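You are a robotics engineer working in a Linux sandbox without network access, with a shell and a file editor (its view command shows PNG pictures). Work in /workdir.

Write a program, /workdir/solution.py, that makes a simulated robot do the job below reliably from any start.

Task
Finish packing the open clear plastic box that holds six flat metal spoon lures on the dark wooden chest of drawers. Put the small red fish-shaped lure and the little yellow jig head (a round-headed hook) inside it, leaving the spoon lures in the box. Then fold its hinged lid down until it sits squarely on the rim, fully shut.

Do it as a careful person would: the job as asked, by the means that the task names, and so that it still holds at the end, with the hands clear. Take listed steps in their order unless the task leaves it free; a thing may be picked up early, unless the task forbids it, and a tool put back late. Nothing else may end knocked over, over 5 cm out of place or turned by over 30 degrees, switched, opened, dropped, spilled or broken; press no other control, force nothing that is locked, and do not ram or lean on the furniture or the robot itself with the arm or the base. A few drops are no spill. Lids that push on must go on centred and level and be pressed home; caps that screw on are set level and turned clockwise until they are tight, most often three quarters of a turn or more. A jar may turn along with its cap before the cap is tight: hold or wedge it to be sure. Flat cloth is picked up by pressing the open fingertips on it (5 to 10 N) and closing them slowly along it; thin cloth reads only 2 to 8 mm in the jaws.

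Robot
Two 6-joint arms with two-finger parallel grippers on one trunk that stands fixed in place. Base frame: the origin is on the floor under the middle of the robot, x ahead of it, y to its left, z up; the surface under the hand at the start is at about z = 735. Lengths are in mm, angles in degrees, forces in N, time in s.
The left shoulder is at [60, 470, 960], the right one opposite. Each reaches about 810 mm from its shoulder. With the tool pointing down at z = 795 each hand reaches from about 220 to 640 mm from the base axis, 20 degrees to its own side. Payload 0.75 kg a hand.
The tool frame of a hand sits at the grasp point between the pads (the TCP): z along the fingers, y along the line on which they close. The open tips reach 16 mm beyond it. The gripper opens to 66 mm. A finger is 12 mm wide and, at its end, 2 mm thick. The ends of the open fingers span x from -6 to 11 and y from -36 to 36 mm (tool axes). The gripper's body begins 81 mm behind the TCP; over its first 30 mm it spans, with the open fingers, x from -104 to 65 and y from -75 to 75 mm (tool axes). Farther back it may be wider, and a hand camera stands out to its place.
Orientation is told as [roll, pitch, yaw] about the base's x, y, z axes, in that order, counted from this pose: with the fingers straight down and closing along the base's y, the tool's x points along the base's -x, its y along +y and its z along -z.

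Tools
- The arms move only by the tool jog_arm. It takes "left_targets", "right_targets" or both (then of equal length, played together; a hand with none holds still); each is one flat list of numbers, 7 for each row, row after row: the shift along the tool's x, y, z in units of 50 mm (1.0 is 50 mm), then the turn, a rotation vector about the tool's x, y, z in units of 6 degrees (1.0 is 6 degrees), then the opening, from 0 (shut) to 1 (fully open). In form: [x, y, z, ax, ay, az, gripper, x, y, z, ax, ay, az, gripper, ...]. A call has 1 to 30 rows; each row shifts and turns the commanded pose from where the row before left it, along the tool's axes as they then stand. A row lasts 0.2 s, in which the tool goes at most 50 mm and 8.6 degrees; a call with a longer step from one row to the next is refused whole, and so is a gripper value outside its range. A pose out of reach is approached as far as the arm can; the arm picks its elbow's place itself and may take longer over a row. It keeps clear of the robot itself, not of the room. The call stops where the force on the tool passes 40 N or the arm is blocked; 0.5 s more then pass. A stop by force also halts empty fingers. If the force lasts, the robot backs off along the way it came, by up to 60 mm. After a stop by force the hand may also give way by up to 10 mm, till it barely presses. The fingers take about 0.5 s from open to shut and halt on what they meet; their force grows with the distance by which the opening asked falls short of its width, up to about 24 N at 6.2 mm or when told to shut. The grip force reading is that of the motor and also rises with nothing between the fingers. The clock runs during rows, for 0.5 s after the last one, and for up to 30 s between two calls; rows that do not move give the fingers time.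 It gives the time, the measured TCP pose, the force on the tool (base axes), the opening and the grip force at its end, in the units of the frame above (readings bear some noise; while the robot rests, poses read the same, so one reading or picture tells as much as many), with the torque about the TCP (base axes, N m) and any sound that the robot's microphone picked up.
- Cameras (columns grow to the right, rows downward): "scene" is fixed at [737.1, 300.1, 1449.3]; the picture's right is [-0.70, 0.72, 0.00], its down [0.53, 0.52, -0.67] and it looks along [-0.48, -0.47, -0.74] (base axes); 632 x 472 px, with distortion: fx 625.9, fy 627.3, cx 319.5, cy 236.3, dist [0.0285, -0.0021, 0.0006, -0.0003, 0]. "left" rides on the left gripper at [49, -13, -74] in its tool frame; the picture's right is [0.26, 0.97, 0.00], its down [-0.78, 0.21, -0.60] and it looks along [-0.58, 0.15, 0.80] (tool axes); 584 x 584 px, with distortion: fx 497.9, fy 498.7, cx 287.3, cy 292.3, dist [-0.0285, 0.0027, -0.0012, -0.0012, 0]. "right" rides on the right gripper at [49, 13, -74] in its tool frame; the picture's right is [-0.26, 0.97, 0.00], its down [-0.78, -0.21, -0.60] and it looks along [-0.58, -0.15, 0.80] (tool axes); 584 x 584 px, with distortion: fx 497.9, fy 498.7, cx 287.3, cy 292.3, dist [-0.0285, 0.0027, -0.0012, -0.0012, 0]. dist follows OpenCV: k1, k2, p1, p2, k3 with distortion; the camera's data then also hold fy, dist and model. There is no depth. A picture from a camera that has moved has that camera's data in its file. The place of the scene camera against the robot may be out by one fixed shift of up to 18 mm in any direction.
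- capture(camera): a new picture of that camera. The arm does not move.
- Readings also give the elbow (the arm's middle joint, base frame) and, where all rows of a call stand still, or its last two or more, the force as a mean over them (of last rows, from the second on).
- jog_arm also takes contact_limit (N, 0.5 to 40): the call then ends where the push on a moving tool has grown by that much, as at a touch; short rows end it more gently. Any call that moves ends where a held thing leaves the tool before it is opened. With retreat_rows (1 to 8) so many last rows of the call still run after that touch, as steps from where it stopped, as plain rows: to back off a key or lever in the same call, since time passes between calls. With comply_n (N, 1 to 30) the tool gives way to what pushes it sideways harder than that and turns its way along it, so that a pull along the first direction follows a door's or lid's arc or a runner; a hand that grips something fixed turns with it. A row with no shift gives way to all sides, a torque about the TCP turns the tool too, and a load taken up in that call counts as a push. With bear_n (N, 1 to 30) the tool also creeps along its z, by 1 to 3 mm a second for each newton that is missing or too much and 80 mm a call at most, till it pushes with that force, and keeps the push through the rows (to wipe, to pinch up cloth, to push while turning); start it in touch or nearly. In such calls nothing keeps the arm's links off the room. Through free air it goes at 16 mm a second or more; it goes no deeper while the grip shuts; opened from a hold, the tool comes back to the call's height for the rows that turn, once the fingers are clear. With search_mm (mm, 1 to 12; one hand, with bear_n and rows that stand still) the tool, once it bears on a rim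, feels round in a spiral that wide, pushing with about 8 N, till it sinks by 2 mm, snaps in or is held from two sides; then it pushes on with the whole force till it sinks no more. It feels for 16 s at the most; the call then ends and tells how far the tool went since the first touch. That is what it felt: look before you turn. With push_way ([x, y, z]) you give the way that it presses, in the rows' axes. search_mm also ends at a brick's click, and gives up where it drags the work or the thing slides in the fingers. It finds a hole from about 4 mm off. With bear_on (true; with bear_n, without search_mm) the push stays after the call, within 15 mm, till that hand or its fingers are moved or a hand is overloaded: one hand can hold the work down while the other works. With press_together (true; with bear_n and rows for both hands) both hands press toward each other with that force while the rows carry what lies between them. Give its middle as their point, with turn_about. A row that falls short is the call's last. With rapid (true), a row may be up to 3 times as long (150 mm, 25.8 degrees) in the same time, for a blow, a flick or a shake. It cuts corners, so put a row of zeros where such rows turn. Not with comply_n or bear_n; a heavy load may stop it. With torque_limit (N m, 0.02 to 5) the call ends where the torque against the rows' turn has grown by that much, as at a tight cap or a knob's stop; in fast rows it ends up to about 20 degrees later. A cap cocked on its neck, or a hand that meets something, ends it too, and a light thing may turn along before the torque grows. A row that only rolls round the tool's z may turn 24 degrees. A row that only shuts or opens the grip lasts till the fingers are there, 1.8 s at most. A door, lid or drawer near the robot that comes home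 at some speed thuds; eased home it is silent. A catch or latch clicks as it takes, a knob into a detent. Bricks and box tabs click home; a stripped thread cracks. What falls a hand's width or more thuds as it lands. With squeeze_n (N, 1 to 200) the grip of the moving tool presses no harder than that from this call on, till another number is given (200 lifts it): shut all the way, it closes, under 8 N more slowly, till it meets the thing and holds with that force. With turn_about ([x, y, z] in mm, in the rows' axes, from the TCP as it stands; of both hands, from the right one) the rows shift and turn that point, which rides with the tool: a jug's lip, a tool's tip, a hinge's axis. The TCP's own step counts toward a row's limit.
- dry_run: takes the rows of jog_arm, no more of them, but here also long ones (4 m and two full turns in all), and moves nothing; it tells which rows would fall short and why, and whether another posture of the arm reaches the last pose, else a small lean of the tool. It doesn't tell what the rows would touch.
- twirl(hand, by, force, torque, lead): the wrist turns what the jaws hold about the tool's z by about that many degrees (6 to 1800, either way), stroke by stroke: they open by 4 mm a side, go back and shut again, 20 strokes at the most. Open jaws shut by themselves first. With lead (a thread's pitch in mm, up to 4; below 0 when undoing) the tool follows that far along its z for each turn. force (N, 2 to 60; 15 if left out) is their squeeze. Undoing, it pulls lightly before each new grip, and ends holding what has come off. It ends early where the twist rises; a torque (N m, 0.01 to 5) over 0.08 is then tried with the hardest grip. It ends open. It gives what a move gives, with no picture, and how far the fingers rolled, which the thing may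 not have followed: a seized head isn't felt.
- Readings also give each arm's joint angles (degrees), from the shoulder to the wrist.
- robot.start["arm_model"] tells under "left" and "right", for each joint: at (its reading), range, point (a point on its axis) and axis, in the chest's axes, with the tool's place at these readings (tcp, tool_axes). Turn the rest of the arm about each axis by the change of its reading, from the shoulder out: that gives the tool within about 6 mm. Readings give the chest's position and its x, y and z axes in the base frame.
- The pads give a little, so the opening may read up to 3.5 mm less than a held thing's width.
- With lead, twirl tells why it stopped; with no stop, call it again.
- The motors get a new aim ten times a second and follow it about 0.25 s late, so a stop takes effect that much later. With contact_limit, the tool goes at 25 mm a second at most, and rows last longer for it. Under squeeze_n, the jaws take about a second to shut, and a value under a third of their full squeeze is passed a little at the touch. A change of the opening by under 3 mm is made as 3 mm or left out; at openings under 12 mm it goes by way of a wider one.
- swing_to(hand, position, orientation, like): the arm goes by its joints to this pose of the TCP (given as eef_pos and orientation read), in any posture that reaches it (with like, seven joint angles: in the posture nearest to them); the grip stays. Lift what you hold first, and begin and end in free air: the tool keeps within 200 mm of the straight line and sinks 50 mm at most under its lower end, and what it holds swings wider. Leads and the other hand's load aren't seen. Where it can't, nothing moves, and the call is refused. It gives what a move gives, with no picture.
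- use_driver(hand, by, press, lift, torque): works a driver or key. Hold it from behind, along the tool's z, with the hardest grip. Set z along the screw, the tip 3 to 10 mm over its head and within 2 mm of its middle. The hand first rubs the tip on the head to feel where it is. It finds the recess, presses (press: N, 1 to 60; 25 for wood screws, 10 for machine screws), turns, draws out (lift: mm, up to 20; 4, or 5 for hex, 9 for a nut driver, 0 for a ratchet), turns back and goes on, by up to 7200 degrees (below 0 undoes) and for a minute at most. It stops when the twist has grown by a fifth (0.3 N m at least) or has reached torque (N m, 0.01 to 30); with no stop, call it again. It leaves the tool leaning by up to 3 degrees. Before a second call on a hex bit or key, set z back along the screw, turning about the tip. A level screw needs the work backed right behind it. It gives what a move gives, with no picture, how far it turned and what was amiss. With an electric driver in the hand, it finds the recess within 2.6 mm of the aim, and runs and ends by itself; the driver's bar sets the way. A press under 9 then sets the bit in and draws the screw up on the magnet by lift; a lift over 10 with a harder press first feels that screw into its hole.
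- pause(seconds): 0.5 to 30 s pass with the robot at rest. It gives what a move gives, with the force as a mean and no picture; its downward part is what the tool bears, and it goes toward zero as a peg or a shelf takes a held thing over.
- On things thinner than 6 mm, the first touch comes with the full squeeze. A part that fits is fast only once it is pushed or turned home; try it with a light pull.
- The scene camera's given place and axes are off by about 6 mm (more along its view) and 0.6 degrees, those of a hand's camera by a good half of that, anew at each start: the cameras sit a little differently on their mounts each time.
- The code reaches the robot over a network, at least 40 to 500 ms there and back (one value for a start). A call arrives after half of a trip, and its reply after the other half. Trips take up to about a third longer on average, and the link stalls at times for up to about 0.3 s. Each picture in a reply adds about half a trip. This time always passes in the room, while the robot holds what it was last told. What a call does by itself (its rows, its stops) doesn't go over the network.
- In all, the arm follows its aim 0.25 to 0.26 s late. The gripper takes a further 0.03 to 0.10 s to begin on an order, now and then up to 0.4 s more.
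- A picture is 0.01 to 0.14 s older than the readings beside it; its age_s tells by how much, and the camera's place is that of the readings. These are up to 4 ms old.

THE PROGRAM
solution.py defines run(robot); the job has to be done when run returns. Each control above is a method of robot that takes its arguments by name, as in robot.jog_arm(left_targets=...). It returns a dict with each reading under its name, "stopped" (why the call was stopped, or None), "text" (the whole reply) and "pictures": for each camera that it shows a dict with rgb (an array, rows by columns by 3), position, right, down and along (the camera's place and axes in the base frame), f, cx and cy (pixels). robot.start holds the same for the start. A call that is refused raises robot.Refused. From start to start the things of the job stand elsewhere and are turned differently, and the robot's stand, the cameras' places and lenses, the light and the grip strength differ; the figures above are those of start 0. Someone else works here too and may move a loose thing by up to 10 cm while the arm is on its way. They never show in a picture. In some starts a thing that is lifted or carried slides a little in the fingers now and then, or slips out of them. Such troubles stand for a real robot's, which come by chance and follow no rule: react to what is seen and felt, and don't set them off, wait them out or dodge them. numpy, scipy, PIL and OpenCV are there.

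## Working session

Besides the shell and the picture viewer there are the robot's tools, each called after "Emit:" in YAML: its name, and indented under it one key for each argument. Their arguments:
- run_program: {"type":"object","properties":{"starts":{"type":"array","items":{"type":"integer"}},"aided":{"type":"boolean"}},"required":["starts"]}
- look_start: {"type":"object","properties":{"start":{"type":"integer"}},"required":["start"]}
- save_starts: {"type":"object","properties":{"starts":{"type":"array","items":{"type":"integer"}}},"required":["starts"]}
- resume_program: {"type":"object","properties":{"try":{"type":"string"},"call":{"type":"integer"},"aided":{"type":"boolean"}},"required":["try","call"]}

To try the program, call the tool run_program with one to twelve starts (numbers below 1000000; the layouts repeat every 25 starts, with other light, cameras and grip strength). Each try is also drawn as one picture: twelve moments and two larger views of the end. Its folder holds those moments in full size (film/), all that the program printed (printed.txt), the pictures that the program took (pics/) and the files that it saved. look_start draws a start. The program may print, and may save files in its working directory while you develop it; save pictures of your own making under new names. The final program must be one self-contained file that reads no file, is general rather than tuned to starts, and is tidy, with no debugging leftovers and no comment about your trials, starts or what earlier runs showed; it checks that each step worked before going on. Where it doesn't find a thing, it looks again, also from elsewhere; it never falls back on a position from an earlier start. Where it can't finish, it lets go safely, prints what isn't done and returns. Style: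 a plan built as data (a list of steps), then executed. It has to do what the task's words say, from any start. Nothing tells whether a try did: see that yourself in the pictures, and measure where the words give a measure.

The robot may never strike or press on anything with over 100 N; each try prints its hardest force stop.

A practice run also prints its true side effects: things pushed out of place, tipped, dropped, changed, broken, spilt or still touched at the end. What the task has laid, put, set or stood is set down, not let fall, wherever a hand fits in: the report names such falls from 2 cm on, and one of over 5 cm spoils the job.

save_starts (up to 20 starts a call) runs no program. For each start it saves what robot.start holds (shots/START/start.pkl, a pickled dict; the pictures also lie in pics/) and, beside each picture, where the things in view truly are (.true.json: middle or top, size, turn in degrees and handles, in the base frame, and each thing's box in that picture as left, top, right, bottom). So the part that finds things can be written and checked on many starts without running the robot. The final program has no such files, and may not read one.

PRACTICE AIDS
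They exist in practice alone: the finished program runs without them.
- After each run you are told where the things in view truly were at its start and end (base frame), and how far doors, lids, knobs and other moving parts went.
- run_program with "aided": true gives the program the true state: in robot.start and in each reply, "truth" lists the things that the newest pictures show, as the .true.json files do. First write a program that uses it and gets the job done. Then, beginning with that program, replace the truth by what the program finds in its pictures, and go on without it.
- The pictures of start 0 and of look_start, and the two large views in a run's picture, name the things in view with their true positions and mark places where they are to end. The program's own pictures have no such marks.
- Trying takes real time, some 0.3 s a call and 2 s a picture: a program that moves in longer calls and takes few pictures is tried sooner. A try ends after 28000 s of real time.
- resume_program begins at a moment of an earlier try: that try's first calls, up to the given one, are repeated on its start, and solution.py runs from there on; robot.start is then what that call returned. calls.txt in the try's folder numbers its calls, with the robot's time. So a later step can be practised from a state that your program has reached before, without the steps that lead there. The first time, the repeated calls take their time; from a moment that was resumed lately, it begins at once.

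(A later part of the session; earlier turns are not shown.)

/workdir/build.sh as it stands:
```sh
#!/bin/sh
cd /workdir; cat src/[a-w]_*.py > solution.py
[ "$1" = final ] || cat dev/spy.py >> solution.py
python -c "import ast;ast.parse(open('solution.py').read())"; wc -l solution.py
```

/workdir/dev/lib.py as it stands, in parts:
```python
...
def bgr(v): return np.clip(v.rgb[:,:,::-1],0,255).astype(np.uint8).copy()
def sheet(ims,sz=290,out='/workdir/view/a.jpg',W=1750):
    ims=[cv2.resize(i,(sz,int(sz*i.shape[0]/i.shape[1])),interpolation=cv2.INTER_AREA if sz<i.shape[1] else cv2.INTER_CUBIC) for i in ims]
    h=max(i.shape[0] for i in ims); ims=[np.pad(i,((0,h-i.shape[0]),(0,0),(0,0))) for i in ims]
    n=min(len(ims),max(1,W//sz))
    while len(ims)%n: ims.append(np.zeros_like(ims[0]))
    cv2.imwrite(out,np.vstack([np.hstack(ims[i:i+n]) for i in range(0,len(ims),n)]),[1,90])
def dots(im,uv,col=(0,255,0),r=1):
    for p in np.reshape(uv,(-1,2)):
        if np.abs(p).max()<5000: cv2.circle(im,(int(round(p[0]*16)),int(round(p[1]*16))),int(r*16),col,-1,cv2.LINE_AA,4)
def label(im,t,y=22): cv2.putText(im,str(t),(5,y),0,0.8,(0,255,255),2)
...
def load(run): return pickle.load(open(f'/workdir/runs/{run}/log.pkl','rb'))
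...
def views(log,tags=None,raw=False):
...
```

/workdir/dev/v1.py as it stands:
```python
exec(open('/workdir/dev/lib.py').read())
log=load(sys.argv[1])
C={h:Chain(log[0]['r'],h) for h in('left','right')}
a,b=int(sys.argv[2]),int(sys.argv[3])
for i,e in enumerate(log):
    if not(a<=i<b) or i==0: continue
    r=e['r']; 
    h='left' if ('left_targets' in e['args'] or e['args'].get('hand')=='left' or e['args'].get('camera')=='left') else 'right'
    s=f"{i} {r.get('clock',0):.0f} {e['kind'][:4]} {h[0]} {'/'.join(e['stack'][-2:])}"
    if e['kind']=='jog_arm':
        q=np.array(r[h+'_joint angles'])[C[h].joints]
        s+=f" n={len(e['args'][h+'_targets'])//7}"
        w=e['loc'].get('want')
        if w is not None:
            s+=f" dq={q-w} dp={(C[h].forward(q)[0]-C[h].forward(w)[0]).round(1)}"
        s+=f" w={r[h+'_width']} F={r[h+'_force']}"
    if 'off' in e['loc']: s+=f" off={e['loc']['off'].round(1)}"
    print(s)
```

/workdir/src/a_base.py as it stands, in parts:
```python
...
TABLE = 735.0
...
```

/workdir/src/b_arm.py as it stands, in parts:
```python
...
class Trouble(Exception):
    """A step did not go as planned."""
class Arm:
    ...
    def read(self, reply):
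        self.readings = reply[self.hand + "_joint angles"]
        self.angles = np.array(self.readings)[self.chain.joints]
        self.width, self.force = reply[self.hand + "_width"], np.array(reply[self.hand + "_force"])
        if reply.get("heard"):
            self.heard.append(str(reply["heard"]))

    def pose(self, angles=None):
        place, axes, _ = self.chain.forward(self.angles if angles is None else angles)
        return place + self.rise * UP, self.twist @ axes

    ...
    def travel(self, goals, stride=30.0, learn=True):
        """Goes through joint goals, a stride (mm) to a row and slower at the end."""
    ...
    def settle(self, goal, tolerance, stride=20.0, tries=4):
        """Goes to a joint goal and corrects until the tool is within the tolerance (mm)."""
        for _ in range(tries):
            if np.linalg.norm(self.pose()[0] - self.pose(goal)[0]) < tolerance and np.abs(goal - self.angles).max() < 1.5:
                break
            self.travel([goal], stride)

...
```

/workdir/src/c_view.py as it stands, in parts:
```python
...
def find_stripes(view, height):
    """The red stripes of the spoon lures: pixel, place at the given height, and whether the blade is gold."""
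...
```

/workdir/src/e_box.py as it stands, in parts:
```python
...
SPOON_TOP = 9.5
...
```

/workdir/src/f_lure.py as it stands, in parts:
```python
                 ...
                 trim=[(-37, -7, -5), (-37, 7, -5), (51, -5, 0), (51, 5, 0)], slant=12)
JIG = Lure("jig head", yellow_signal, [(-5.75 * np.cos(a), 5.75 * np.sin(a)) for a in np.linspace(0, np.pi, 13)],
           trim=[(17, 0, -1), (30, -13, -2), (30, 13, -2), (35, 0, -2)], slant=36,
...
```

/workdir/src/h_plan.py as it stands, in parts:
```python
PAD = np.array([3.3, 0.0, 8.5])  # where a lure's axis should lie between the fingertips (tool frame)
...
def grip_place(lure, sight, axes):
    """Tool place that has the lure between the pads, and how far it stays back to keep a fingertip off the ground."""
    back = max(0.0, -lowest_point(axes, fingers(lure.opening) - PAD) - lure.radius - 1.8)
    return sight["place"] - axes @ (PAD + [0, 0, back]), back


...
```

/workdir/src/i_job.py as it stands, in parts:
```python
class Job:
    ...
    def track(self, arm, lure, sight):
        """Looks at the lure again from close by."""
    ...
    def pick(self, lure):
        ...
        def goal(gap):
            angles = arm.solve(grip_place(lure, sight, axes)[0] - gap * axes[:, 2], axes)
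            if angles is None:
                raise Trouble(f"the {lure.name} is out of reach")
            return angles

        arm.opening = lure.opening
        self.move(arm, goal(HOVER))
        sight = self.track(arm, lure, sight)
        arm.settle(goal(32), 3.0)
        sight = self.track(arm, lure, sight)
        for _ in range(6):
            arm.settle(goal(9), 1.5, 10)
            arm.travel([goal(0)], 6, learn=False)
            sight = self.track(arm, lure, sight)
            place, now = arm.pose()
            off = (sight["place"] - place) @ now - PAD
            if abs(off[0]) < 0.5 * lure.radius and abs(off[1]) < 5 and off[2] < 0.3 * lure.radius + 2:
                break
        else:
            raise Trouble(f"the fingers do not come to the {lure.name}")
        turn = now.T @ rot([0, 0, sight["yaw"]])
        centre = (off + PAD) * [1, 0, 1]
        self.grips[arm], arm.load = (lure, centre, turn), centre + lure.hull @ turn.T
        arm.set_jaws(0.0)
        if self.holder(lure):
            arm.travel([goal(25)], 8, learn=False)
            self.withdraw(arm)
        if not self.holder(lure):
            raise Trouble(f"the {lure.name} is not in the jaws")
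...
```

View /workdir/view/a.jpg

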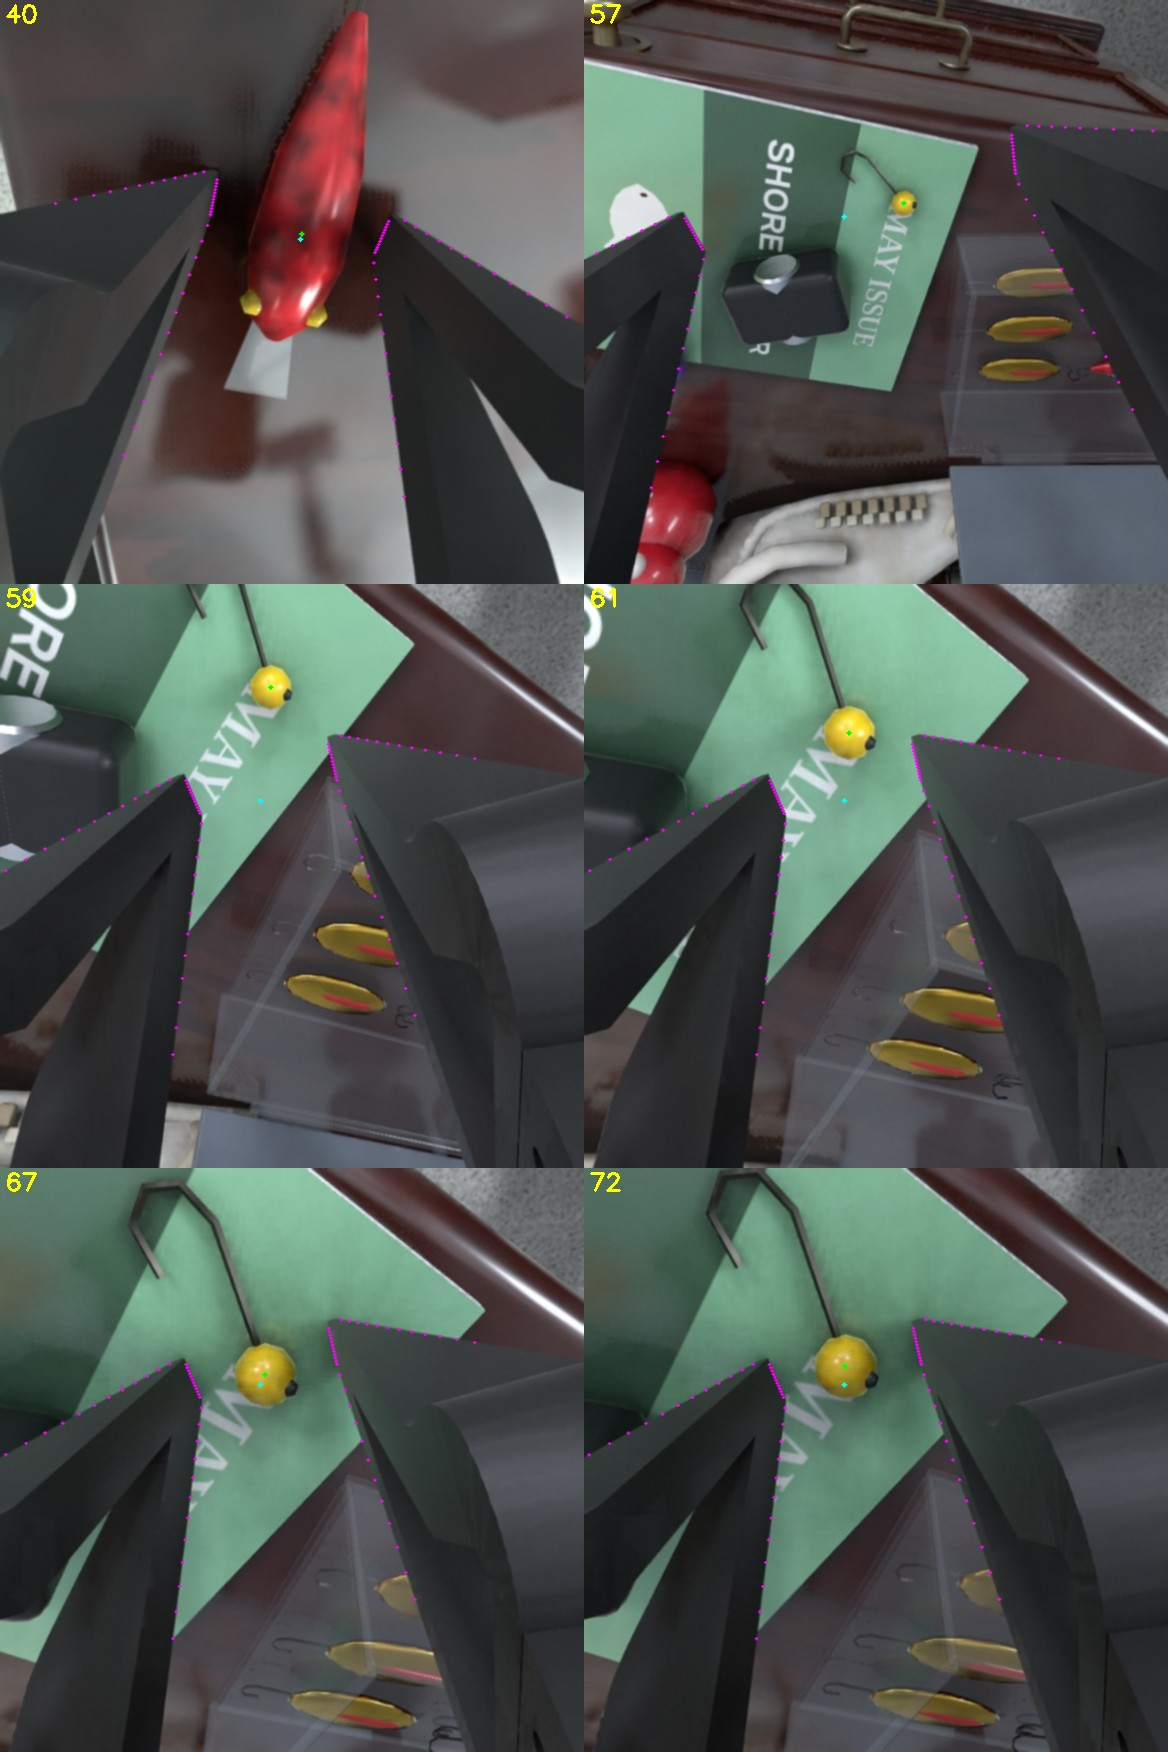

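```bash
cd /workdir; python - <<'EOF'
s=open('src/i_job.py').read()
old=s[s.index("        for _ in range(6):\n            arm.settle(goal(9)"):s.index("        else:\n            raise Trouble(f\"the fingers do not come")]
new='''        for _ in range(4):
            arm.settle(goal(9), 2.0, 10, tries=3)
            aim = goal(0)
            arm.travel([aim], 6, learn=False)
            sight = self.track(arm, lure, sight)
            place, now = arm.pose()
            off = (sight["place"] - place) @ now - PAD
            landed = place[2] > arm.pose(aim)[0][2] + 2.5 and off[2] < 7
            if abs(off[0]) < 0.5 * lure.radius and abs(off[1]) < 5 and (landed or off[2] < 3.5):
                break
'''
s=s.replace(old,new)
open('src/i_job.py','w').write(s)
s=open('src/h_plan.py').read()
s=s.replace("- lure.radius - 1.8)","- lure.radius - 0.8)")
open('src/h_plan.py','w').write(s)
s=open('src/f_lure.py').read()
s=s.replace("5.75 * np.cos(a), 5.75 * np.sin(a)","5.65 * np.cos(a), 5.65 * np.sin(a)")
open('src/f_lure.py','w').write(s)
EOF
./build.sh
```

```text
1213 solution.py
```

Emit:
run_program:
  starts: [0,1,2,3]
  aided: true

```text
start 0: the program ran to its end; ended at 182 s after 92 calls; force stops 0; side effects: none; picture: runs/009_start0/film.png
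truly, at the start (base frame, mm): red crankbait middle [444.0, 38.0, 744.0], turned -15.0 degrees; clear lure box top [485.0, -90.0, 738.0], turned -80.0 degrees; yellow jig head middle [414.0, -236.0, 744.0], turned -132.0 degrees; clear lure box lid middle [561.0, -77.0, 853.0], turned to 100.0 degrees (shut 0.0, open 110.0); line counter middle [480.0, -270.0, 754.0], turned 20.0 degrees; gold spoon lure middle [458.0, -136.0, 741.0], turned -80.0 degrees; silver spoon lure middle [443.0, -57.0, 741.0], turned -79.0 degrees; clear lure box middle [485.0, -90.0, 760.0], turned -80.0 degrees; gold spoon lure middle [492.0, -129.0, 741.0], turned -77.0 degrees; fishing magazine middle [470.0, -305.0, 737.0], turned -3.0 degrees; silver spoon lure middle [478.0, -50.0, 741.0], turned -81.0 degrees; gold spoon lure middle [526.0, -123.0, 741.0], turned -81.0 degrees; silver spoon lure middle [513.0, -44.0, 741.0], turned -83.0 degrees; lip balm middle [523.0, -344.0, 747.0], turned -114.0 degrees; split shot tin lid middle [610.0, 65.0, 761.0], turned 0.0 degrees; split shot tin middle [610.0, 65.0, 750.0], turned 0.0 degrees
truly, at the end (base frame, mm): red crankbait middle [501.0, -58.0, 749.0], turned -71.0 degrees; clear lure box top [486.0, -89.0, 738.0], turned -80.0 degrees; clear lure box lid middle [484.0, -90.0, 787.0], turned to -0.0 degrees (shut 0.0, open 110.0); line counter middle [482.0, -271.0, 754.0], turned 20.0 degrees; fishing magazine middle [472.0, -306.0, 737.0], turned -3.0 degrees; yellow cap middle [451.0, -512.0, 774.0], turned -62.0 degrees; lip balm middle [525.0, -346.0, 747.0], turned -114.0 degrees; gold spoon lure middle [459.0, -135.0, 741.0], turned -80.0 degrees; gold spoon lure middle [492.0, -129.0, 741.0], turned -77.0 degrees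; clear lure box middle [486.0, -89.0, 760.0], turned -80.0 degrees; gold spoon lure middle [527.0, -123.0, 741.0], turned -82.0 degrees; silver spoon lure middle [444.0, -56.0, 741.0], turned -79.0 degrees; silver spoon lure middle [478.0, -49.0, 741.0], turned -81.0 degrees
truly, parts that move: clear lure box lid turns from 0 (shut) to 110 (open) degrees: 100 at the start, -0 to 100 on the way, -0 at the end; camping lantern power button slides from 0 (shut) to 3 (open) mm: -0 at the start, -0 to -0 on the way, -0 at the end; top chest drawer slides from 0 (shut) to 285 (open) mm: 0 at the start, 0 to 0 on the way, 0 at the end; black spinning reel crank turns from 0 (shut) to 360 (open) degrees: 0.5 at the start, 0.5 to 0.5 on the way, 0.5 at the end
Done: both lures are in the box and its lid is shut.

start 1: the program ran to its end; ended at 151 s after 86 calls; force stops 0; side effects: rig cabinet item tipped; picture: runs/009_start1/film.png
truly, at the start (base frame, mm): red crankbait middle [361.0, 60.0, 744.0], turned 19.0 degrees; clear lure box top [385.0, -90.0, 738.0], turned -80.0 degrees; yellow jig head middle [313.0, -225.0, 744.0], turned -109.0 degrees; clear lure box lid middle [461.0, -77.0, 853.0], turned to 100.0 degrees (shut 0.0, open 110.0); silver spoon lure middle [343.0, -57.0, 741.0], turned -79.0 degrees; silver spoon lure middle [378.0, -50.0, 741.0], turned -81.0 degrees; clear lure box middle [385.0, -90.0, 760.0], turned -80.0 degrees; silver spoon lure middle [413.0, -44.0, 741.0], turned -83.0 degrees; split shot tin lid middle [510.0, 65.0, 761.0], turned 0.0 degrees; line counter middle [380.0, -270.0, 754.0], turned 20.0 degrees; gold spoon lure middle [358.0, -136.0, 741.0], turned -80.0 degrees; gold spoon lure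 middle [392.0, -129.0, 741.0], turned -77.0 degrees; camping lantern power button middle [561.0, 23.0, 791.0], slid to -0.0 (shut 0.0, open 3.0); split shot tin middle [510.0, 65.0, 750.0], turned 0.0 degrees; gold spoon lure middle [426.0, -123.0, 741.0], turned -81.0 degrees; fishing magazine middle [370.0, -305.0, 737.0], turned -3.0 degrees
truly, at the end (base frame, mm): red crankbait middle [376.0, -66.0, 749.0], turned -79.0 degrees; clear lure box lid middle [394.0, -89.0, 787.0], turned to -0.0 degrees (shut 0.0, open 110.0); line counter middle [380.0, -270.0, 754.0], turned 20.0 degrees; fishing magazine middle [370.0, -305.0, 737.0], turned -3.0 degrees; lip balm middle [423.0, -344.0, 747.0], turned -114.0 degrees; yellow cap middle [351.0, -512.0, 774.0], turned -62.0 degrees; gold spoon lure middle [369.0, -135.0, 741.0], turned -78.0 degrees; gold spoon lure middle [403.0, -128.0, 741.0], turned -76.0 degrees; gold spoon lure middle [437.0, -122.0, 741.0], turned -80.0 degrees; clear lure box middle [396.0, -89.0, 760.0], turned -78.0 degrees; red owl figurine middle [600.0, -350.0, 782.0], turned -55.0 degrees; knots book middle [593.0, -480.0, 797.0], turned 84.0 degrees; pond life book middle [589.0, -480.0, 776.0], turned 88.0 degrees; silver spoon lure middle [353.0, -57.0, 741.0], turned -77.0 degrees; wild game book middle [585.0, -480.0, 749.0], turned 92.0 degrees; boar skull middle [619.0, -197.0, 822.0], turned -62.0 degrees
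truly, parts that move: clear lure box lid turns from 0 (shut) to 110 (open) degrees: 100 at the start, 0 to 110 on the way, -0 at the end; camping lantern power button slides from 0 (shut) to 3 (open) mm: -0 at the start, -0 to -0 on the way, -0 at the end; top chest drawer slides from 0 (shut) to 285 (open) mm: 0 at the start, 0 to 0 on the way, 0 at the end; black spinning reel crank turns from 0 (shut) to 360 (open) degrees: 0.5 at the start, 0.5 to 0.5 on the way, 0.5 at the end
Done: both lures are in the box and its lid is shut.

start 2: the program ran to its end; ended at 181 s after 94 calls; force stops 0; side effects: none; picture: runs/009_start2/film.png
truly, at the start (base frame, mm): red crankbait middle [444.0, 76.0, 744.0], turned -44.0 degrees; clear lure box top [485.0, -90.0, 738.0], turned -80.0 degrees; yellow jig head middle [408.0, -345.0, 744.0], turned 49.0 degrees; clear lure box lid middle [561.0, -77.0, 853.0], turned to 100.0 degrees (shut 0.0, open 110.0); line counter middle [480.0, -270.0, 754.0], turned 20.0 degrees; fishing magazine middle [470.0, -305.0, 737.0], turned -3.0 degrees; gold spoon lure middle [458.0, -136.0, 741.0], turned -80.0 degrees; gold spoon lure middle [492.0, -129.0, 741.0], turned -77.0 degrees; clear lure box middle [485.0, -90.0, 760.0], turned -80.0 degrees; lip balm middle [523.0, -344.0, 747.0], turned -114.0 degrees; silver spoon lure middle [443.0, -57.0, 741.0], turned -79.0 degrees; gold spoon lure middle [526.0, -123.0, 741.0], turned -81.0 degrees; silver spoon lure middle [478.0, -50.0, 741.0], turned -81.0 degrees; yellow cap middle [451.0, -512.0, 774.0], turned -62.0 degrees; silver spoon lure middle [513.0, -44.0, 741.0], turned -83.0 degrees; split shot tin lid middle [610.0, 65.0, 761.0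], turned 0.0 degrees
truly, at the end (base frame, mm): red crankbait middle [504.0, -66.0, 749.0], turned -67.0 degrees; clear lure box top [485.0, -90.0, 738.0], turned -80.0 degrees; clear lure box lid middle [483.0, -90.0, 787.0], turned to -0.0 degrees (shut 0.0, open 110.0); line counter middle [480.0, -270.0, 754.0], turned 20.0 degrees; fishing magazine middle [471.0, -305.0, 737.0], turned -3.0 degrees; yellow cap middle [451.0, -512.0, 774.0], turned -62.0 degrees; lip balm middle [524.0, -344.0, 747.0], turned -114.0 degrees; gold spoon lure middle [458.0, -135.0, 741.0], turned -80.0 degrees; gold spoon lure middle [492.0, -129.0, 741.0], turned -77.0 degrees; clear lure box middle [485.0, -90.0, 760.0], turned -80.0 degrees; gold spoon lure middle [526.0, -123.0, 741.0], turned -82.0 degrees; silver spoon lure middle [444.0, -57.0, 741.0], turned -79.0 degrees; silver spoon lure middle [478.0, -50.0, 741.0], turned -81.0 degrees
truly, parts that move: clear lure box lid turns from 0 (shut) to 110 (open) degrees: 100 at the start, -0 to 100 on the way, -0 at the end; camping lantern power button slides from 0 (shut) to 3 (open) mm: -0 at the start, -0 to -0 on the way, -0 at the end; black spinning reel crank turns from 0 (shut) to 360 (open) degrees: 0.5 at the start, 0.5 to 0.5 on the way, 0.5 at the end; top chest drawer slides from 0 (shut) to 285 (open) mm: 0 at the start, 0 to 0 on the way, 0 at the end
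put the red lure into the box: the red lure is not where it was
Done: both lures are in the box and its lid is shut.

start 3: the program ran to its end; ended at 176 s after 83 calls; force stops 0; side effects: none; picture: runs/009_start3/film.png
truly, at the start (base frame, mm): red crankbait middle [404.0, 53.0, 744.0], turned 5.0 degrees; clear lure box top [385.0, -90.0, 738.0], turned -80.0 degrees; yellow jig head middle [313.0, -278.0, 744.0], turned -123.0 degrees; clear lure box lid middle [461.0, -77.0, 853.0], turned to 100.0 degrees (shut 0.0, open 110.0); silver spoon lure middle [343.0, -57.0, 741.0], turned -79.0 degrees; silver spoon lure middle [378.0, -50.0, 741.0], turned -81.0 degrees; clear lure box middle [385.0, -90.0, 760.0], turned -80.0 degrees; silver spoon lure middle [413.0, -44.0, 741.0], turned -83.0 degrees; split shot tin lid middle [510.0, 65.0, 761.0], turned 0.0 degrees; gold spoon lure middle [358.0, -136.0, 741.0], turned -80.0 degrees; split shot tin middle [510.0, 65.0, 750.0], turned 0.0 degrees; gold spoon lure middle [392.0, -129.0, 741.0], turned -77.0 degrees; camping lantern power button middle [561.0, 23.0, 791.0], slid to -0.0 (shut 0.0, open 3.0); gold spoon lure middle [426.0, -123.0, 741.0], turned -81.0 degrees; camping lantern middle [600.0, 45.0, 836.0], turned -60.0 degrees; line counter middle [380.0, -270.0, 754.0], turned 20.0 degrees
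truly, at the end (base frame, mm): red crankbait middle [391.0, -70.0, 751.0], turned -62.0 degrees; clear lure box top [385.0, -90.0, 738.0], turned -80.0 degrees; clear lure box lid middle [383.0, -90.0, 787.0], turned to -0.0 degrees (shut 0.0, open 110.0); line counter middle [380.0, -270.0, 754.0], turned 20.0 degrees; fishing magazine middle [370.0, -305.0, 737.0], turned -3.0 degrees; lip balm middle [424.0, -344.0, 747.0], turned -115.0 degrees; yellow cap middle [351.0, -512.0, 774.0], turned -62.0 degrees; gold spoon lure middle [358.0, -136.0, 741.0], turned -80.0 degrees; gold spoon lure middle [392.0, -129.0, 741.0], turned -77.0 degrees; gold spoon lure middle [426.0, -123.0, 741.0], turned -81.0 degrees; clear lure box middle [385.0, -90.0, 760.0], turned -80.0 degrees; red owl figurine middle [600.0, -350.0, 782.0], turned -55.0 degrees; knots book middle [593.0, -480.0, 797.0], turned 84.0 degrees; silver spoon lure middle [343.0, -57.0, 741.0], turned -79.0 degrees; pond life book middle [589.0, -480.0, 776.0], turned 88.0 degrees; silver spoon lure middle [379.0, -52.0, 741.0], turned -80.0 degrees
truly, parts that move: clear lure box lid turns from 0 (shut) to 110 (open) degrees: 100 at the start, -0 to 100 on the way, -0 at the end; camping lantern power button slides from 0 (shut) to 3 (open) mm: -0 at the start, -0 to -0 on the way, -0 at the end; top chest drawer slides from 0 (shut) to 285 (open) mm: 0 at the start, 0 to 0 on the way, 0 at the end; black spinning reel crank turns from 0 (shut) to 360 (open) degrees: 0.5 at the start, 0.5 to 0.5 on the way, 0.5 at the end
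Done: both lures are in the box and its lid is shut.
```

View /workdir/runs/009_start1/film.png

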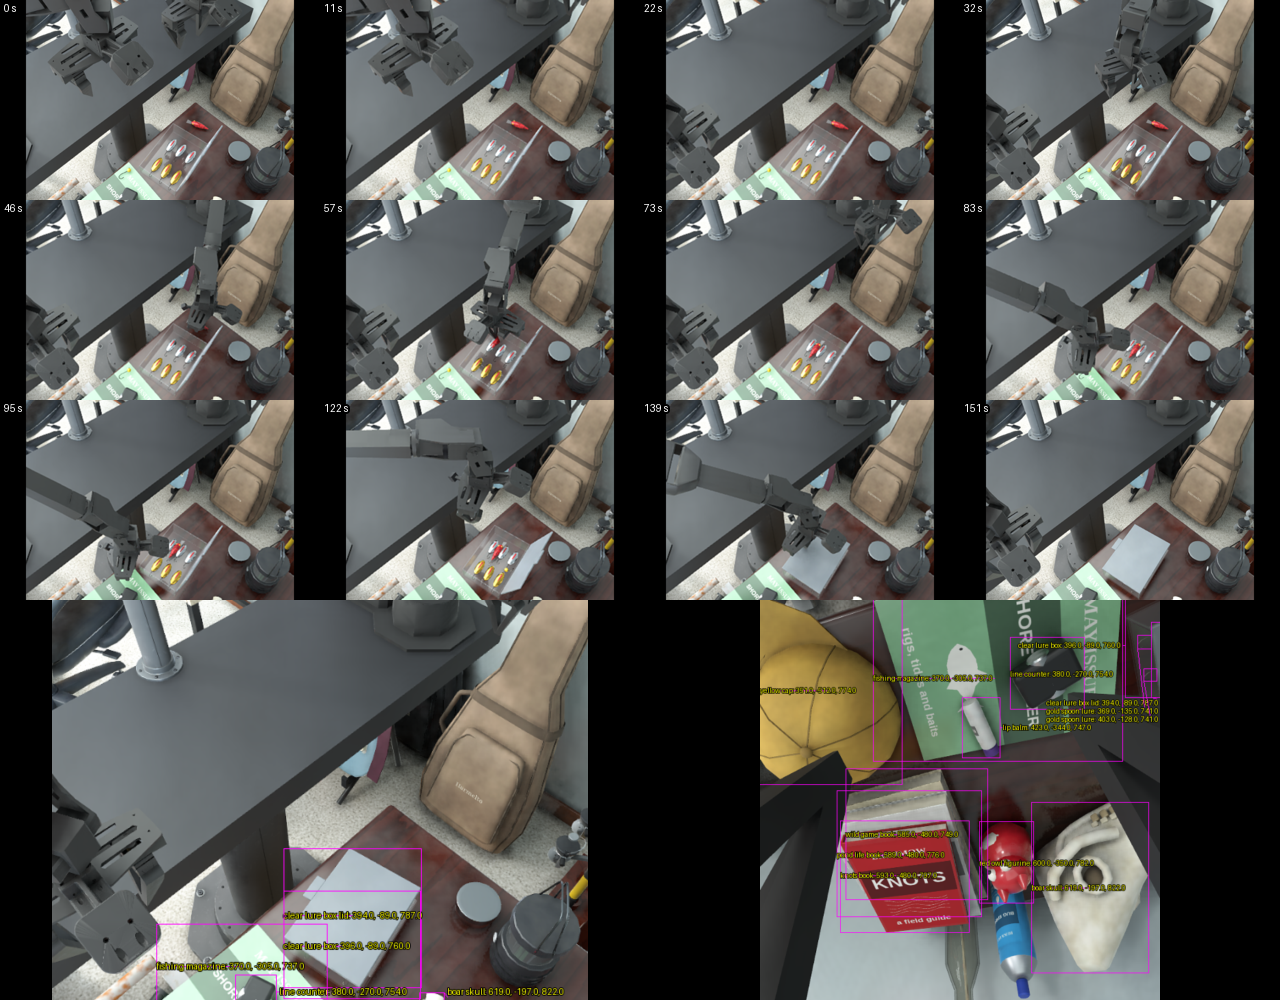

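```bash
cd /workdir; cat > dev/v3.py <<'EOF'
exec(open('/workdir/dev/lib.py').read())
log=load(sys.argv[1]); last={}
for i,e in enumerate(log):
    T=e['r'].get('truth')
    if T is None: continue
    L=T['things'] if isinstance(T,dict) else T
    out=[]
    for t in L:
        if 'centre' not in t or 'spoon' in t['name']: continue
        k=t['name']; c=np.array(t['centre'])
        if k in last and np.linalg.norm(c-last[k])>1.5: out.append(f"{k} {c} {t.get('turn',t.get('angle',''))}")
        if k not in last or np.linalg.norm(c-last[k])>1.5: last[k]=c
    if out: print(i,'/'.join(e.get('stack',[])),out)
print(L[0])
EOF
python dev/v3.py 009_start1; python dev/v1.py 009_start1 14 100 | cut -c1-150
```

```text
33 pick ['red crankbait [362.  59. 765.] ']
34 pick/withdraw ['red crankbait [361.  60. 810.] ']
35 put/move ['red crankbait [372. -63. 816.] ']
37 put ['red crankbait [372. -64. 810.] ']
38 put ['red crankbait [372. -64. 765.] ']
39 put ['red crankbait [372. -63. 755.] ']
40 put ['red crankbait [367. -67. 750.] ']
60 pick ['yellow jig head [ 313. -223.  770.] ']
61 pick/withdraw ['yellow jig head [ 314. -220.  807.] ']
62 put/move ['yellow jig head [414. -90. 813.] ']
64 put/move ['red crankbait [375. -67. 749.] ', 'yellow jig head [446. -79. 811.] ', 'clear lure box lid [481. -72. 850.] ', 'clear lure box [394. -89. 760.] ']
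66 put ['yellow jig head [447. -79. 807.] ']
67 put ['yellow jig head [441. -79. 766.] ']
68 put ['yellow jig head [441. -81. 758.] ']
74 fold_lid ['clear lure box lid [414. -85. 835.] ']
75 fold_lid ['clear lure box lid [394. -89. 791.] ']
79 press_lid ['clear lure box [396. -89. 760.] ']
80 press_lid ['clear lure box lid [394. -89. 789.] ']
82 press_lid ['clear lure box lid [394. -89. 787.] ']
{'name': 'red crankbait', 'centre': [376.0, -66.0, 749.0], 'size': [60.0, 18.0, 18.0], 'yaw': -79.0, 'tilt': 30, 'foot_top_z': [737.0, 762.0]}
14 22 jog_ r calibrate/park n=12 dq=[ 0.09 -0.22  0.25 -0.12 -0.16  0.04] dp=[-0.7 -0.3 -0.3] w=66.0 F=[-0.6, 0.8, -8.9]
15 0 capt r find_box/scene
16 25 jog_ r view_box/move n=11 dq=[ 0.06 -0.08 -0.05  0.28  0.4  -0.12] dp=[-1.8 -0.3  0.9] w=66.0 F=[-8.5, -13.7, -5.2]
17 0 capt r find_box/view_box
18 28 jog_ r move/park n=11 dq=[ 0.09  0.18 -0.25 -0.42 -0.16  0.34] dp=[ 2.1 -0.1  0.5] w=66.0 F=[11.4, 6.9, 4.7]
19 32 jog_ l view_box/move n=15 dq=[-0.02  0.62 -1.13 -0.14  0.68  0.06] dp=[ 0.9 -0.3 -0.2] w=66.0 F=[-7.0, 16.5, -3.1]
20 0 capt l find_box/view_box
21 0 capt r spots/scene
22 34 jog_ l search/move n=8 dq=[-0.06 -0.35  0.89 -0.28 -0.63  0.03] dp=[ 0.2  2.6 -1.5] w=66.0 F=[10.1, -17.9, -3.0]
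23 0 capt l pick/search
24 40 jog_ l pick/move n=7 dq=[-0.06 -0.33  0.64  0.06  0.1  -0.08] dp=[-1.7  2.8 -0.1] w=35.0 F=[-11.4, 14.5, 2.9]
25 0 capt l pick/track
26 41 jog_ l pick n=5 dq=[ 0.07 -0.04 -0.3   0.2   0.56  0.3 ] dp=[-1.  -0.8  1.8] w=35.0 F=[-4.1, 7.2, 4.6]
27 0 capt l pick/track
28 43 jog_ l pick n=6 dq=[-0.09  0.   -0.53  0.12  0.14 -0.31] dp=[ 2.1 -2.   2.3] w=35.0 F=[1.3, -2.7, 5.4]
29 44 jog_ l pick n=2 dq=[-0.1   0.    0.17  0.12 -0.36 -0.11] dp=[ 0.6  0.2 -0.7] w=35.0 F=[3.8, -3.9, 3.8]
30 46 jog_ l pick n=5 dq=[-0.09 -0.12  0.19 -0.1   0.04  0.1 ] dp=[0.3 1.4 0.2] w=35.0 F=[-8.0, 12.4, 5.7]
31 0 capt l pick/track
32 48 jog_ l pick n=4 w=16.5 F=[-9.8, 13.8, 3.7] off=[ 0.5 -0.5  1. ]
33 50 jog_ l pick n=7 dq=[ 0.1   0.47  0.   -0.1  -0.53  0.2 ] dp=[-0.3 -0.6 -4.2] w=16.5 F=[6.1, -7.4, -8.1] off=[ 0.5 -0.5  1. ]
34 52 jog_ l pick/withdraw n=6 dq=[-0.1   0.46  0.24  0.11 -0.39 -0.24] dp=[-0.2  1.2 -5.2] w=16.4 F=[1.6, -3.5, -9.2] off=[ 0.5 -0.5  1. ]
35 57 jog_ l put/move n=23 dq=[ 0.07 -0.07  0.25 -0.25 -0.07  0.39] dp=[-0.2  0.6 -0.6] w=16.3 F=[-9.2, 18.9, 0.7]
36 0 capt l put
37 59 jog_ l put n=2 dq=[ 0.   -0.15  0.04 -0.05 -0.09  0.09] dp=[ 0.4 -0.4  1.4] w=16.3 F=[3.2, -5.9, 5.3]
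38 61 jog_ l put n=7 dq=[ 0.    0.03 -0.02 -0.08  0.08 -0.  ] dp=[ 0.1  0.4 -0.2] w=16.3 F=[3.9, -5.4, 5.1]
39 62 jog_ l put n=4 dq=[ 0.   -0.22  0.6  -0.1  -0.21  0.1 ] dp=[-0.4  1.4 -0.8] w=16.3 F=[3.5, -5.0, 3.9]
40 64 jog_ l put n=4 w=25.3 F=[-14.9, 24.6, 4.2]
41 66 jog_ l put/withdraw n=7 dq=[ 0.1   0.46  0.21 -0.04 -0.53  0.34] dp=[-0.9 -0.4 -5.8] w=25.3 F=[9.4, -17.9, -5.7]
42 73 jog_ l move/park n=30 dq=[17.92 15.74 -7.52  0.5  -9.33 17.28] dp=[   7.  -123.3  -47.6] w=65.7 F=[10.4, -10.4, 0.8]
43 75 jog_ l move/park n=6 dq=[-0.28 -0.16 -0.32  0.1  -0.03 -0.42] dp=[1.6 0.4 2.4] w=65.7 F=[10.9, -5.9, 3.5]
44 77 jog_ r view_box/move n=10 dq=[-0.11  0.22  0.12 -0.19 -0.18 -0.12] dp=[ 1.4 -0.7 -2.3] w=66.0 F=[-7.2, -13.5, -2.9]
45 0 capt r check_packed/view_box
46 0 capt r spots/scene
47 80 jog_ r search/move n=8 dq=[-0.11  0.03  0.22 -0.25 -0.01  0.04] dp=[ 0.3 -1.9 -1.1] w=66.0 F=[8.2, 11.4, -1.4]
48 0 capt r pick/search
49 83 jog_ r pick/move n=6 dq=[ 0.    0.18 -0.07  0.42 -0.04  0.05] dp=[-0.7  0.8 -0.9] w=28.1 F=[-8.6, -8.8, 2.9]
50 0 capt r pick/track
51 85 jog_ r pick n=5 dq=[-0.2   0.52  0.02 -0.13  0.1   0.08] dp=[-0.3 -2.7 -3.4] w=28.1 F=[0.1, 1.5, 5.5]
52 86 jog_ r pick n=2 dq=[ 0.25  0.22  0.1  -0.33 -0.3   0.2 ] dp=[-0.9  0.4 -1.7] w=28.1 F=[9.6, 9.2, -7.1]
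53 0 capt r pick/track
54 88 jog_ r pick n=5 dq=[-0.03  0.05  0.13  0.4   0.16  0.16] dp=[-1.6 -0.9 -0.7] w=28.1 F=[-1.8, -2.0, 5.6]
55 89 jog_ r pick n=2 dq=[ 0.    0.    0.    0.42  0.16 -0.24] dp=[-1.   0.1 -0. ] w=28.1 F=[-4.5, -3.2, 5.2]
56 90 jog_ r pick n=2 dq=[-0.2   0.    0.    0.42  0.16 -0.44] dp=[-0.1 -0.8 -0. ] w=28.1 F=[-3.6, -1.3, 4.7]
57 91 jog_ r pick n=5 dq=[-0.03  0.04  0.   -0.42 -0.24 -0.03] dp=[ 1.2 -0.1 -0.2] w=28.1 F=[0.1, -1.3, 6.1]
58 0 capt r pick/track
59 93 jog_ r pick n=4 w=9.6 F=[1.2, -0.9, 5.7] off=[-0.2  1.   1.4]
60 95 jog_ r pick n=7 dq=[ 0.    0.15 -0.46 -0.02  0.25  0.17] dp=[1.5 1.5 0.6] w=9.6 F=[-1.2, -2.1, -9.5] off=[-0.2  1.   1.4]
61 97 jog_ r pick/withdraw n=5 dq=[ 0.2   0.28 -0.58 -0.19  0.22  0.56] dp=[1.2 2.6 0.5] w=9.6 F=[-0.9, -2.0, -9.4] off=[-0.2  1.   1.4]
62 103 jog_ r put/move n=24 dq=[ 0.   -0.38  0.13 -0.29  0.2  -0.15] dp=[ 0.5 -0.8  2.9] w=9.3 F=[-6.1, -9.5, 2.1]
63 0 capt r put
64 106 jog_ r put/move n=5 dq=[ 0.09  0.07 -0.17  0.65  0.05 -0.27] dp=[-1.8  1.8 -0.4] w=9.0 F=[-6.3, -7.2, 3.0]
65 0 capt r put
66 108 jog_ r put n=2 dq=[ 0.   -0.33  0.22  0.04 -0.42  0.04] dp=[0.2 1.  2. ] w=9.0 F=[1.0, 3.8, 5.7]
67 110 jog_ r put n=7 dq=[-0.1  -0.11  0.2  -0.16 -0.47  0.1 ] dp=[1.1 0.1 0.3] w=9.0 F=[2.3, 4.4, 4.2]
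68 111 jog_ r put n=4 dq=[-0.1  -0.29  0.29 -0.04  0.02 -0.32] dp=[ 0.3 -1.4  1.4] w=9.0 F=[-10.4, -11.0, 8.4]
69 113 jog_ r put n=4 w=18.0 F=[1.6, 0.9, 1.2]
70 115 jog_ r put/withdraw n=7 dq=[ 0.   -0.11  0.15 -0.08 -0.3   0.31] dp=[0.2 0.4 0.4] w=18.0 F=[-1.2, -1.0, -8.0]
71 122 jog_ r view_box/move n=27 dq=[-0.11 -0.12 -0.11  0.1  -0.05 -0.27] dp=[0.7 0.1 1.5] w=65.7 F=[-0.8, -0.4, -7.7]
72 0 capt r check_packed/view_box
73 125 jog_ r fold_lid/move n=9 dq=[-0.29  1.   -1.08 -0.13  0.54  0.  ] dp=[ 2.9 -2.2 -4.6] w=0.0 F=[-24.6, -19.3, -8.3]
74 132 jog_ r fold_lid n=30 dq=[-4.67 -3.11 -7.81 -0.04 10.62 -4.82] dp=[ 39.  -16.5  63.2] w=0.0 F=[14.8, 15.0, -1.1]
75 135 jog_ r fold_lid n=14 dq=[-0.07 -0.31 -0.31 -0.24  0.42  0.18] dp=[1.8 0.1 4. ] w=0.0 F=[3.5, 3.3, 5.6]
76 136 jog_ r press_lid n=4 dq=[ 0.05  0.1   0.09 -0.17 -0.25  0.48] dp=[ 0.1  0.  -1.2] w=0.0 F=[3.6, 3.1, 5.7]
77 138 jog_ r press_lid n=5 dq=[ 0.1  -0.23  0.01  0.    0.36  0.35] dp=[-1.  -0.1  1.8] w=0.0 F=[0.6, -0.7, 5.9]
78 139 jog_ r press_lid n=2 w=0.0 F=[0.3, -1.1, 8.7]
79 140 jog_ r press_lid n=2 w=0.0 F=[-0.7, -0.8, 11.6]
80 141 jog_ r press_lid n=2 w=0.0 F=[-1.4, -3.1, 16.0]
81 142 jog_ r press_lid n=2 w=0.0 F=[-1.7, -3.5, 15.5]
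82 144 jog_ r press_lid n=7 dq=[-0.05  0.14  0.13 -0.02 -0.21 -0.1 ] dp=[ 0.3 -0.5 -1.8] w=0.0 F=[0.3, -0.6, -9.2]
83 146 jog_ r check_shut/move n=6 dq=[-0.11 -0.3  -0.02  0.05  0.3  -0.19] dp=[ 0.1 -1.1  2.5] w=65.8 F=[5.1, 9.5, -3.0]
84 0 capt r check_shut
85 148 jog_ l clear_hands/park n=4 dq=[-0.18  0.54  0.08 -0.1   0.3  -0.42] dp=[-0.2  1.4 -2.9] w=65.7 F=[0.7, 0.5, 5.8]
86 150 jog_ r clear_hands/park n=10 dq=[ 0.07  0.25 -0.21  0.06 -0.72 -0.25] dp=[2.9 2.2 0. ] w=65.8 F=[11.0, 7.2, 2.8]
```

```bash
cd /workdir; grep -oh '"name": "[^"]*"' shots/*/pics/*.true.json | sort | uniq -c | sort -rn | head -60; cat runs/009_start1/printed.txt; python - <<'EOF'
exec(open('/workdir/dev/lib.py').read())
log=load('009_start1')
names={}
for e in log:
    T=e['r'].get('truth')
    if T is None: continue
    for t in (T['things'] if isinstance(T,dict) else T):
        if 'centre' in t: names.setdefault(t['name'],t['centre'])
print(names)
ims=[]
for i,e,h,v,p,R in views(log):
    if i in (4,11,17,20,63,65,72,84):
        im=bgr(v); label(im,i); 
        for s in find_stripes(v,TABLE+SPOON_TOP): dots(im,s['pixel'],(0,255,0) if s['gold'] else (255,0,0),3)
        ims.append(im)
sheet(ims,430)
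EOF
```

```text
    357 "name": "silver spoon lure"
    333 "name": "gold spoon lure"
    240 "name": "clear lure box"
    120 "name": "yellow jig head"
    120 "name": "red crankbait"
    120 "name": "line counter"
    120 "name": "clear lure box lid"
    117 "name": "split shot tin lid"
     96 "name": "fishing magazine"
     84 "name": "split shot tin"
     66 "name": "lip balm"
     63 "name": "camping lantern power button"
     33 "name": "yellow cap"
     24 "name": "camping lantern"
      9 "name": "red owl figurine"
      6 "name": "knots book"
      3 "name": "turkey feather"
      3 "name": "pond life book"
Done: both lures are in the box and its lid is shut.
{'red crankbait': [361.0, 60.0, 744.0], 'yellow jig head': [313.0, -225.0, 744.0], 'clear lure box lid': [461.0, -77.0, 853.0], 'silver spoon lure': [343.0, -57.0, 741.0], 'clear lure box': [385.0, -90.0, 760.0], 'split shot tin lid': [510.0, 65.0, 761.0], 'line counter': [380.0, -270.0, 754.0], 'gold spoon lure': [358.0, -136.0, 741.0], 'camping lantern power button': [561.0, 23.0, 791.0], 'split shot tin': [510.0, 65.0, 750.0], 'fishing magazine': [370.0, -305.0, 737.0], 'lip balm': [423.0, -344.0, 747.0], 'yellow cap': [351.0, -512.0, 774.0], 'boar skull': [619.0, -197.0, 822.0], 'red owl figurine': [600.0, -350.0, 782.0], 'knots book': [593.0, -480.0, 797.0], 'pond life book': [589.0, -480.0, 776.0], 'wild game book': [585.0, -480.0, 749.0], 'camping lantern': [600.0, 45.0, 836.0], 'top chest drawer': [450.0, -207.0, 622.0], 'black spinning reel crank': [698.0, -31.0, 801.0], 'black spinning reel': [698.0, -58.0, 762.0]}
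```

View /workdir/view/a.jpg

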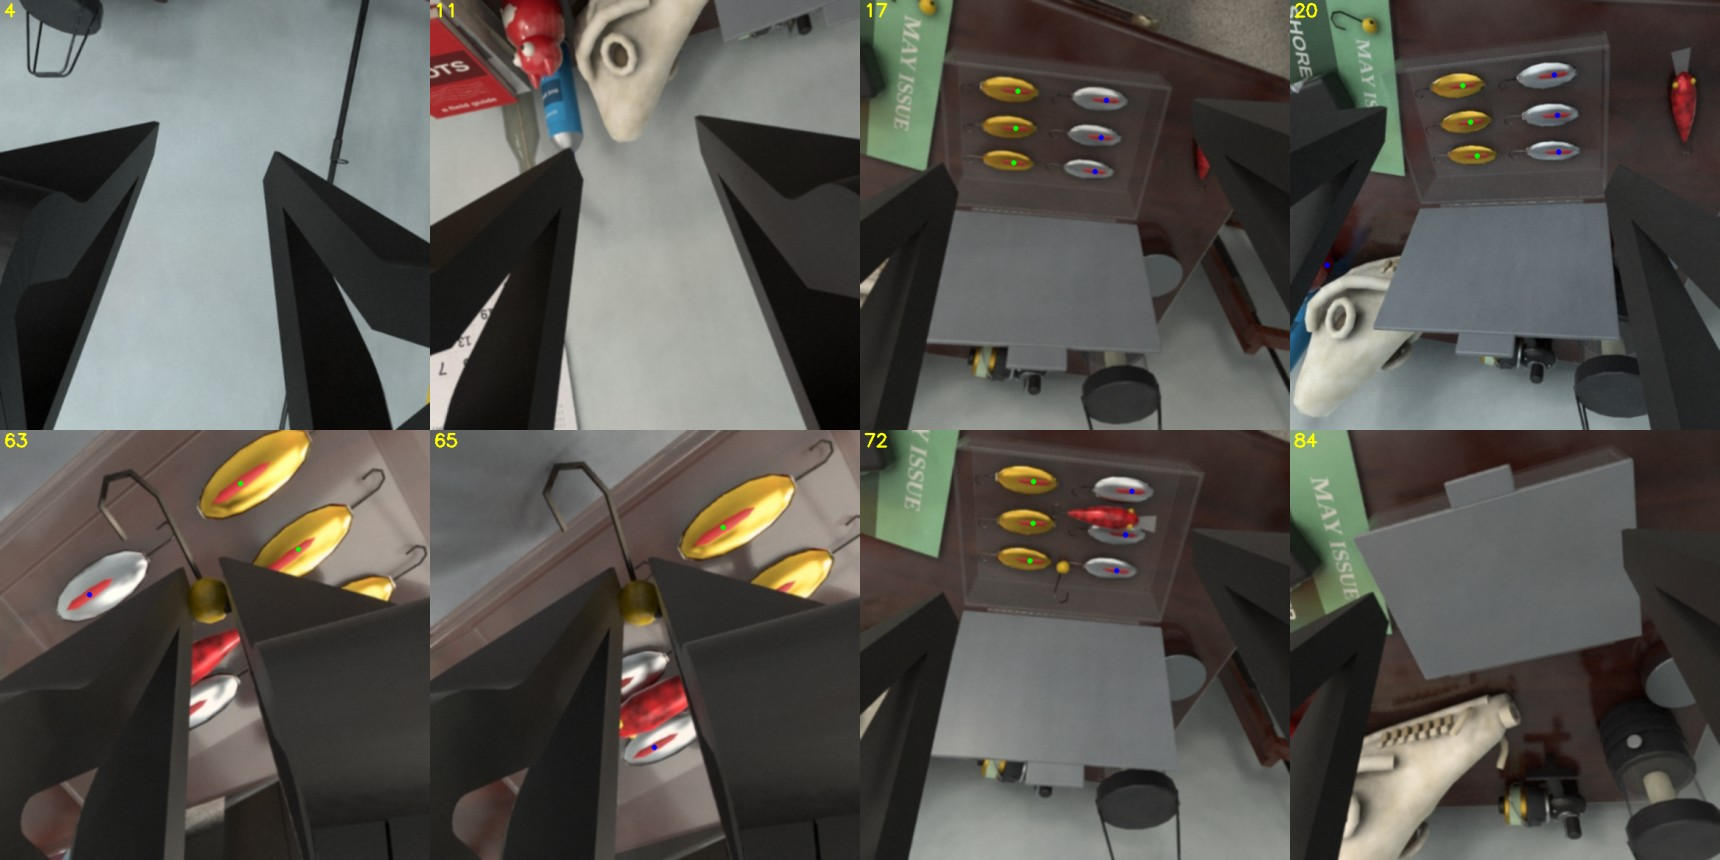

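```bash
cd /workdir; ls runs/009_start1/film; python - <<'EOF'
exec(open('/workdir/dev/lib.py').read())
F=sorted(glob.glob('runs/009_start1/film/*.png'))
ims=[cv2.imread(f) for f in F]
print([i.shape for i in ims])
sheet([ims[0],ims[2],ims[6],ims[11]],860)
EOF
```

```text
00_0s.png
01_11s.png
02_22s.png
03_32s.png
04_46s.png
05_57s.png
06_73s.png
07_83s.png
08_95s.png
09_122s.png
10_139s.png
11_151s.png
[(400, 640, 3), (400, 640, 3), (400, 640, 3), (400, 640, 3), (400, 640, 3), (400, 640, 3), (400, 640, 3), (400, 640, 3), (400, 640, 3), (400, 640, 3), (400, 640, 3), (400, 640, 3)]
```

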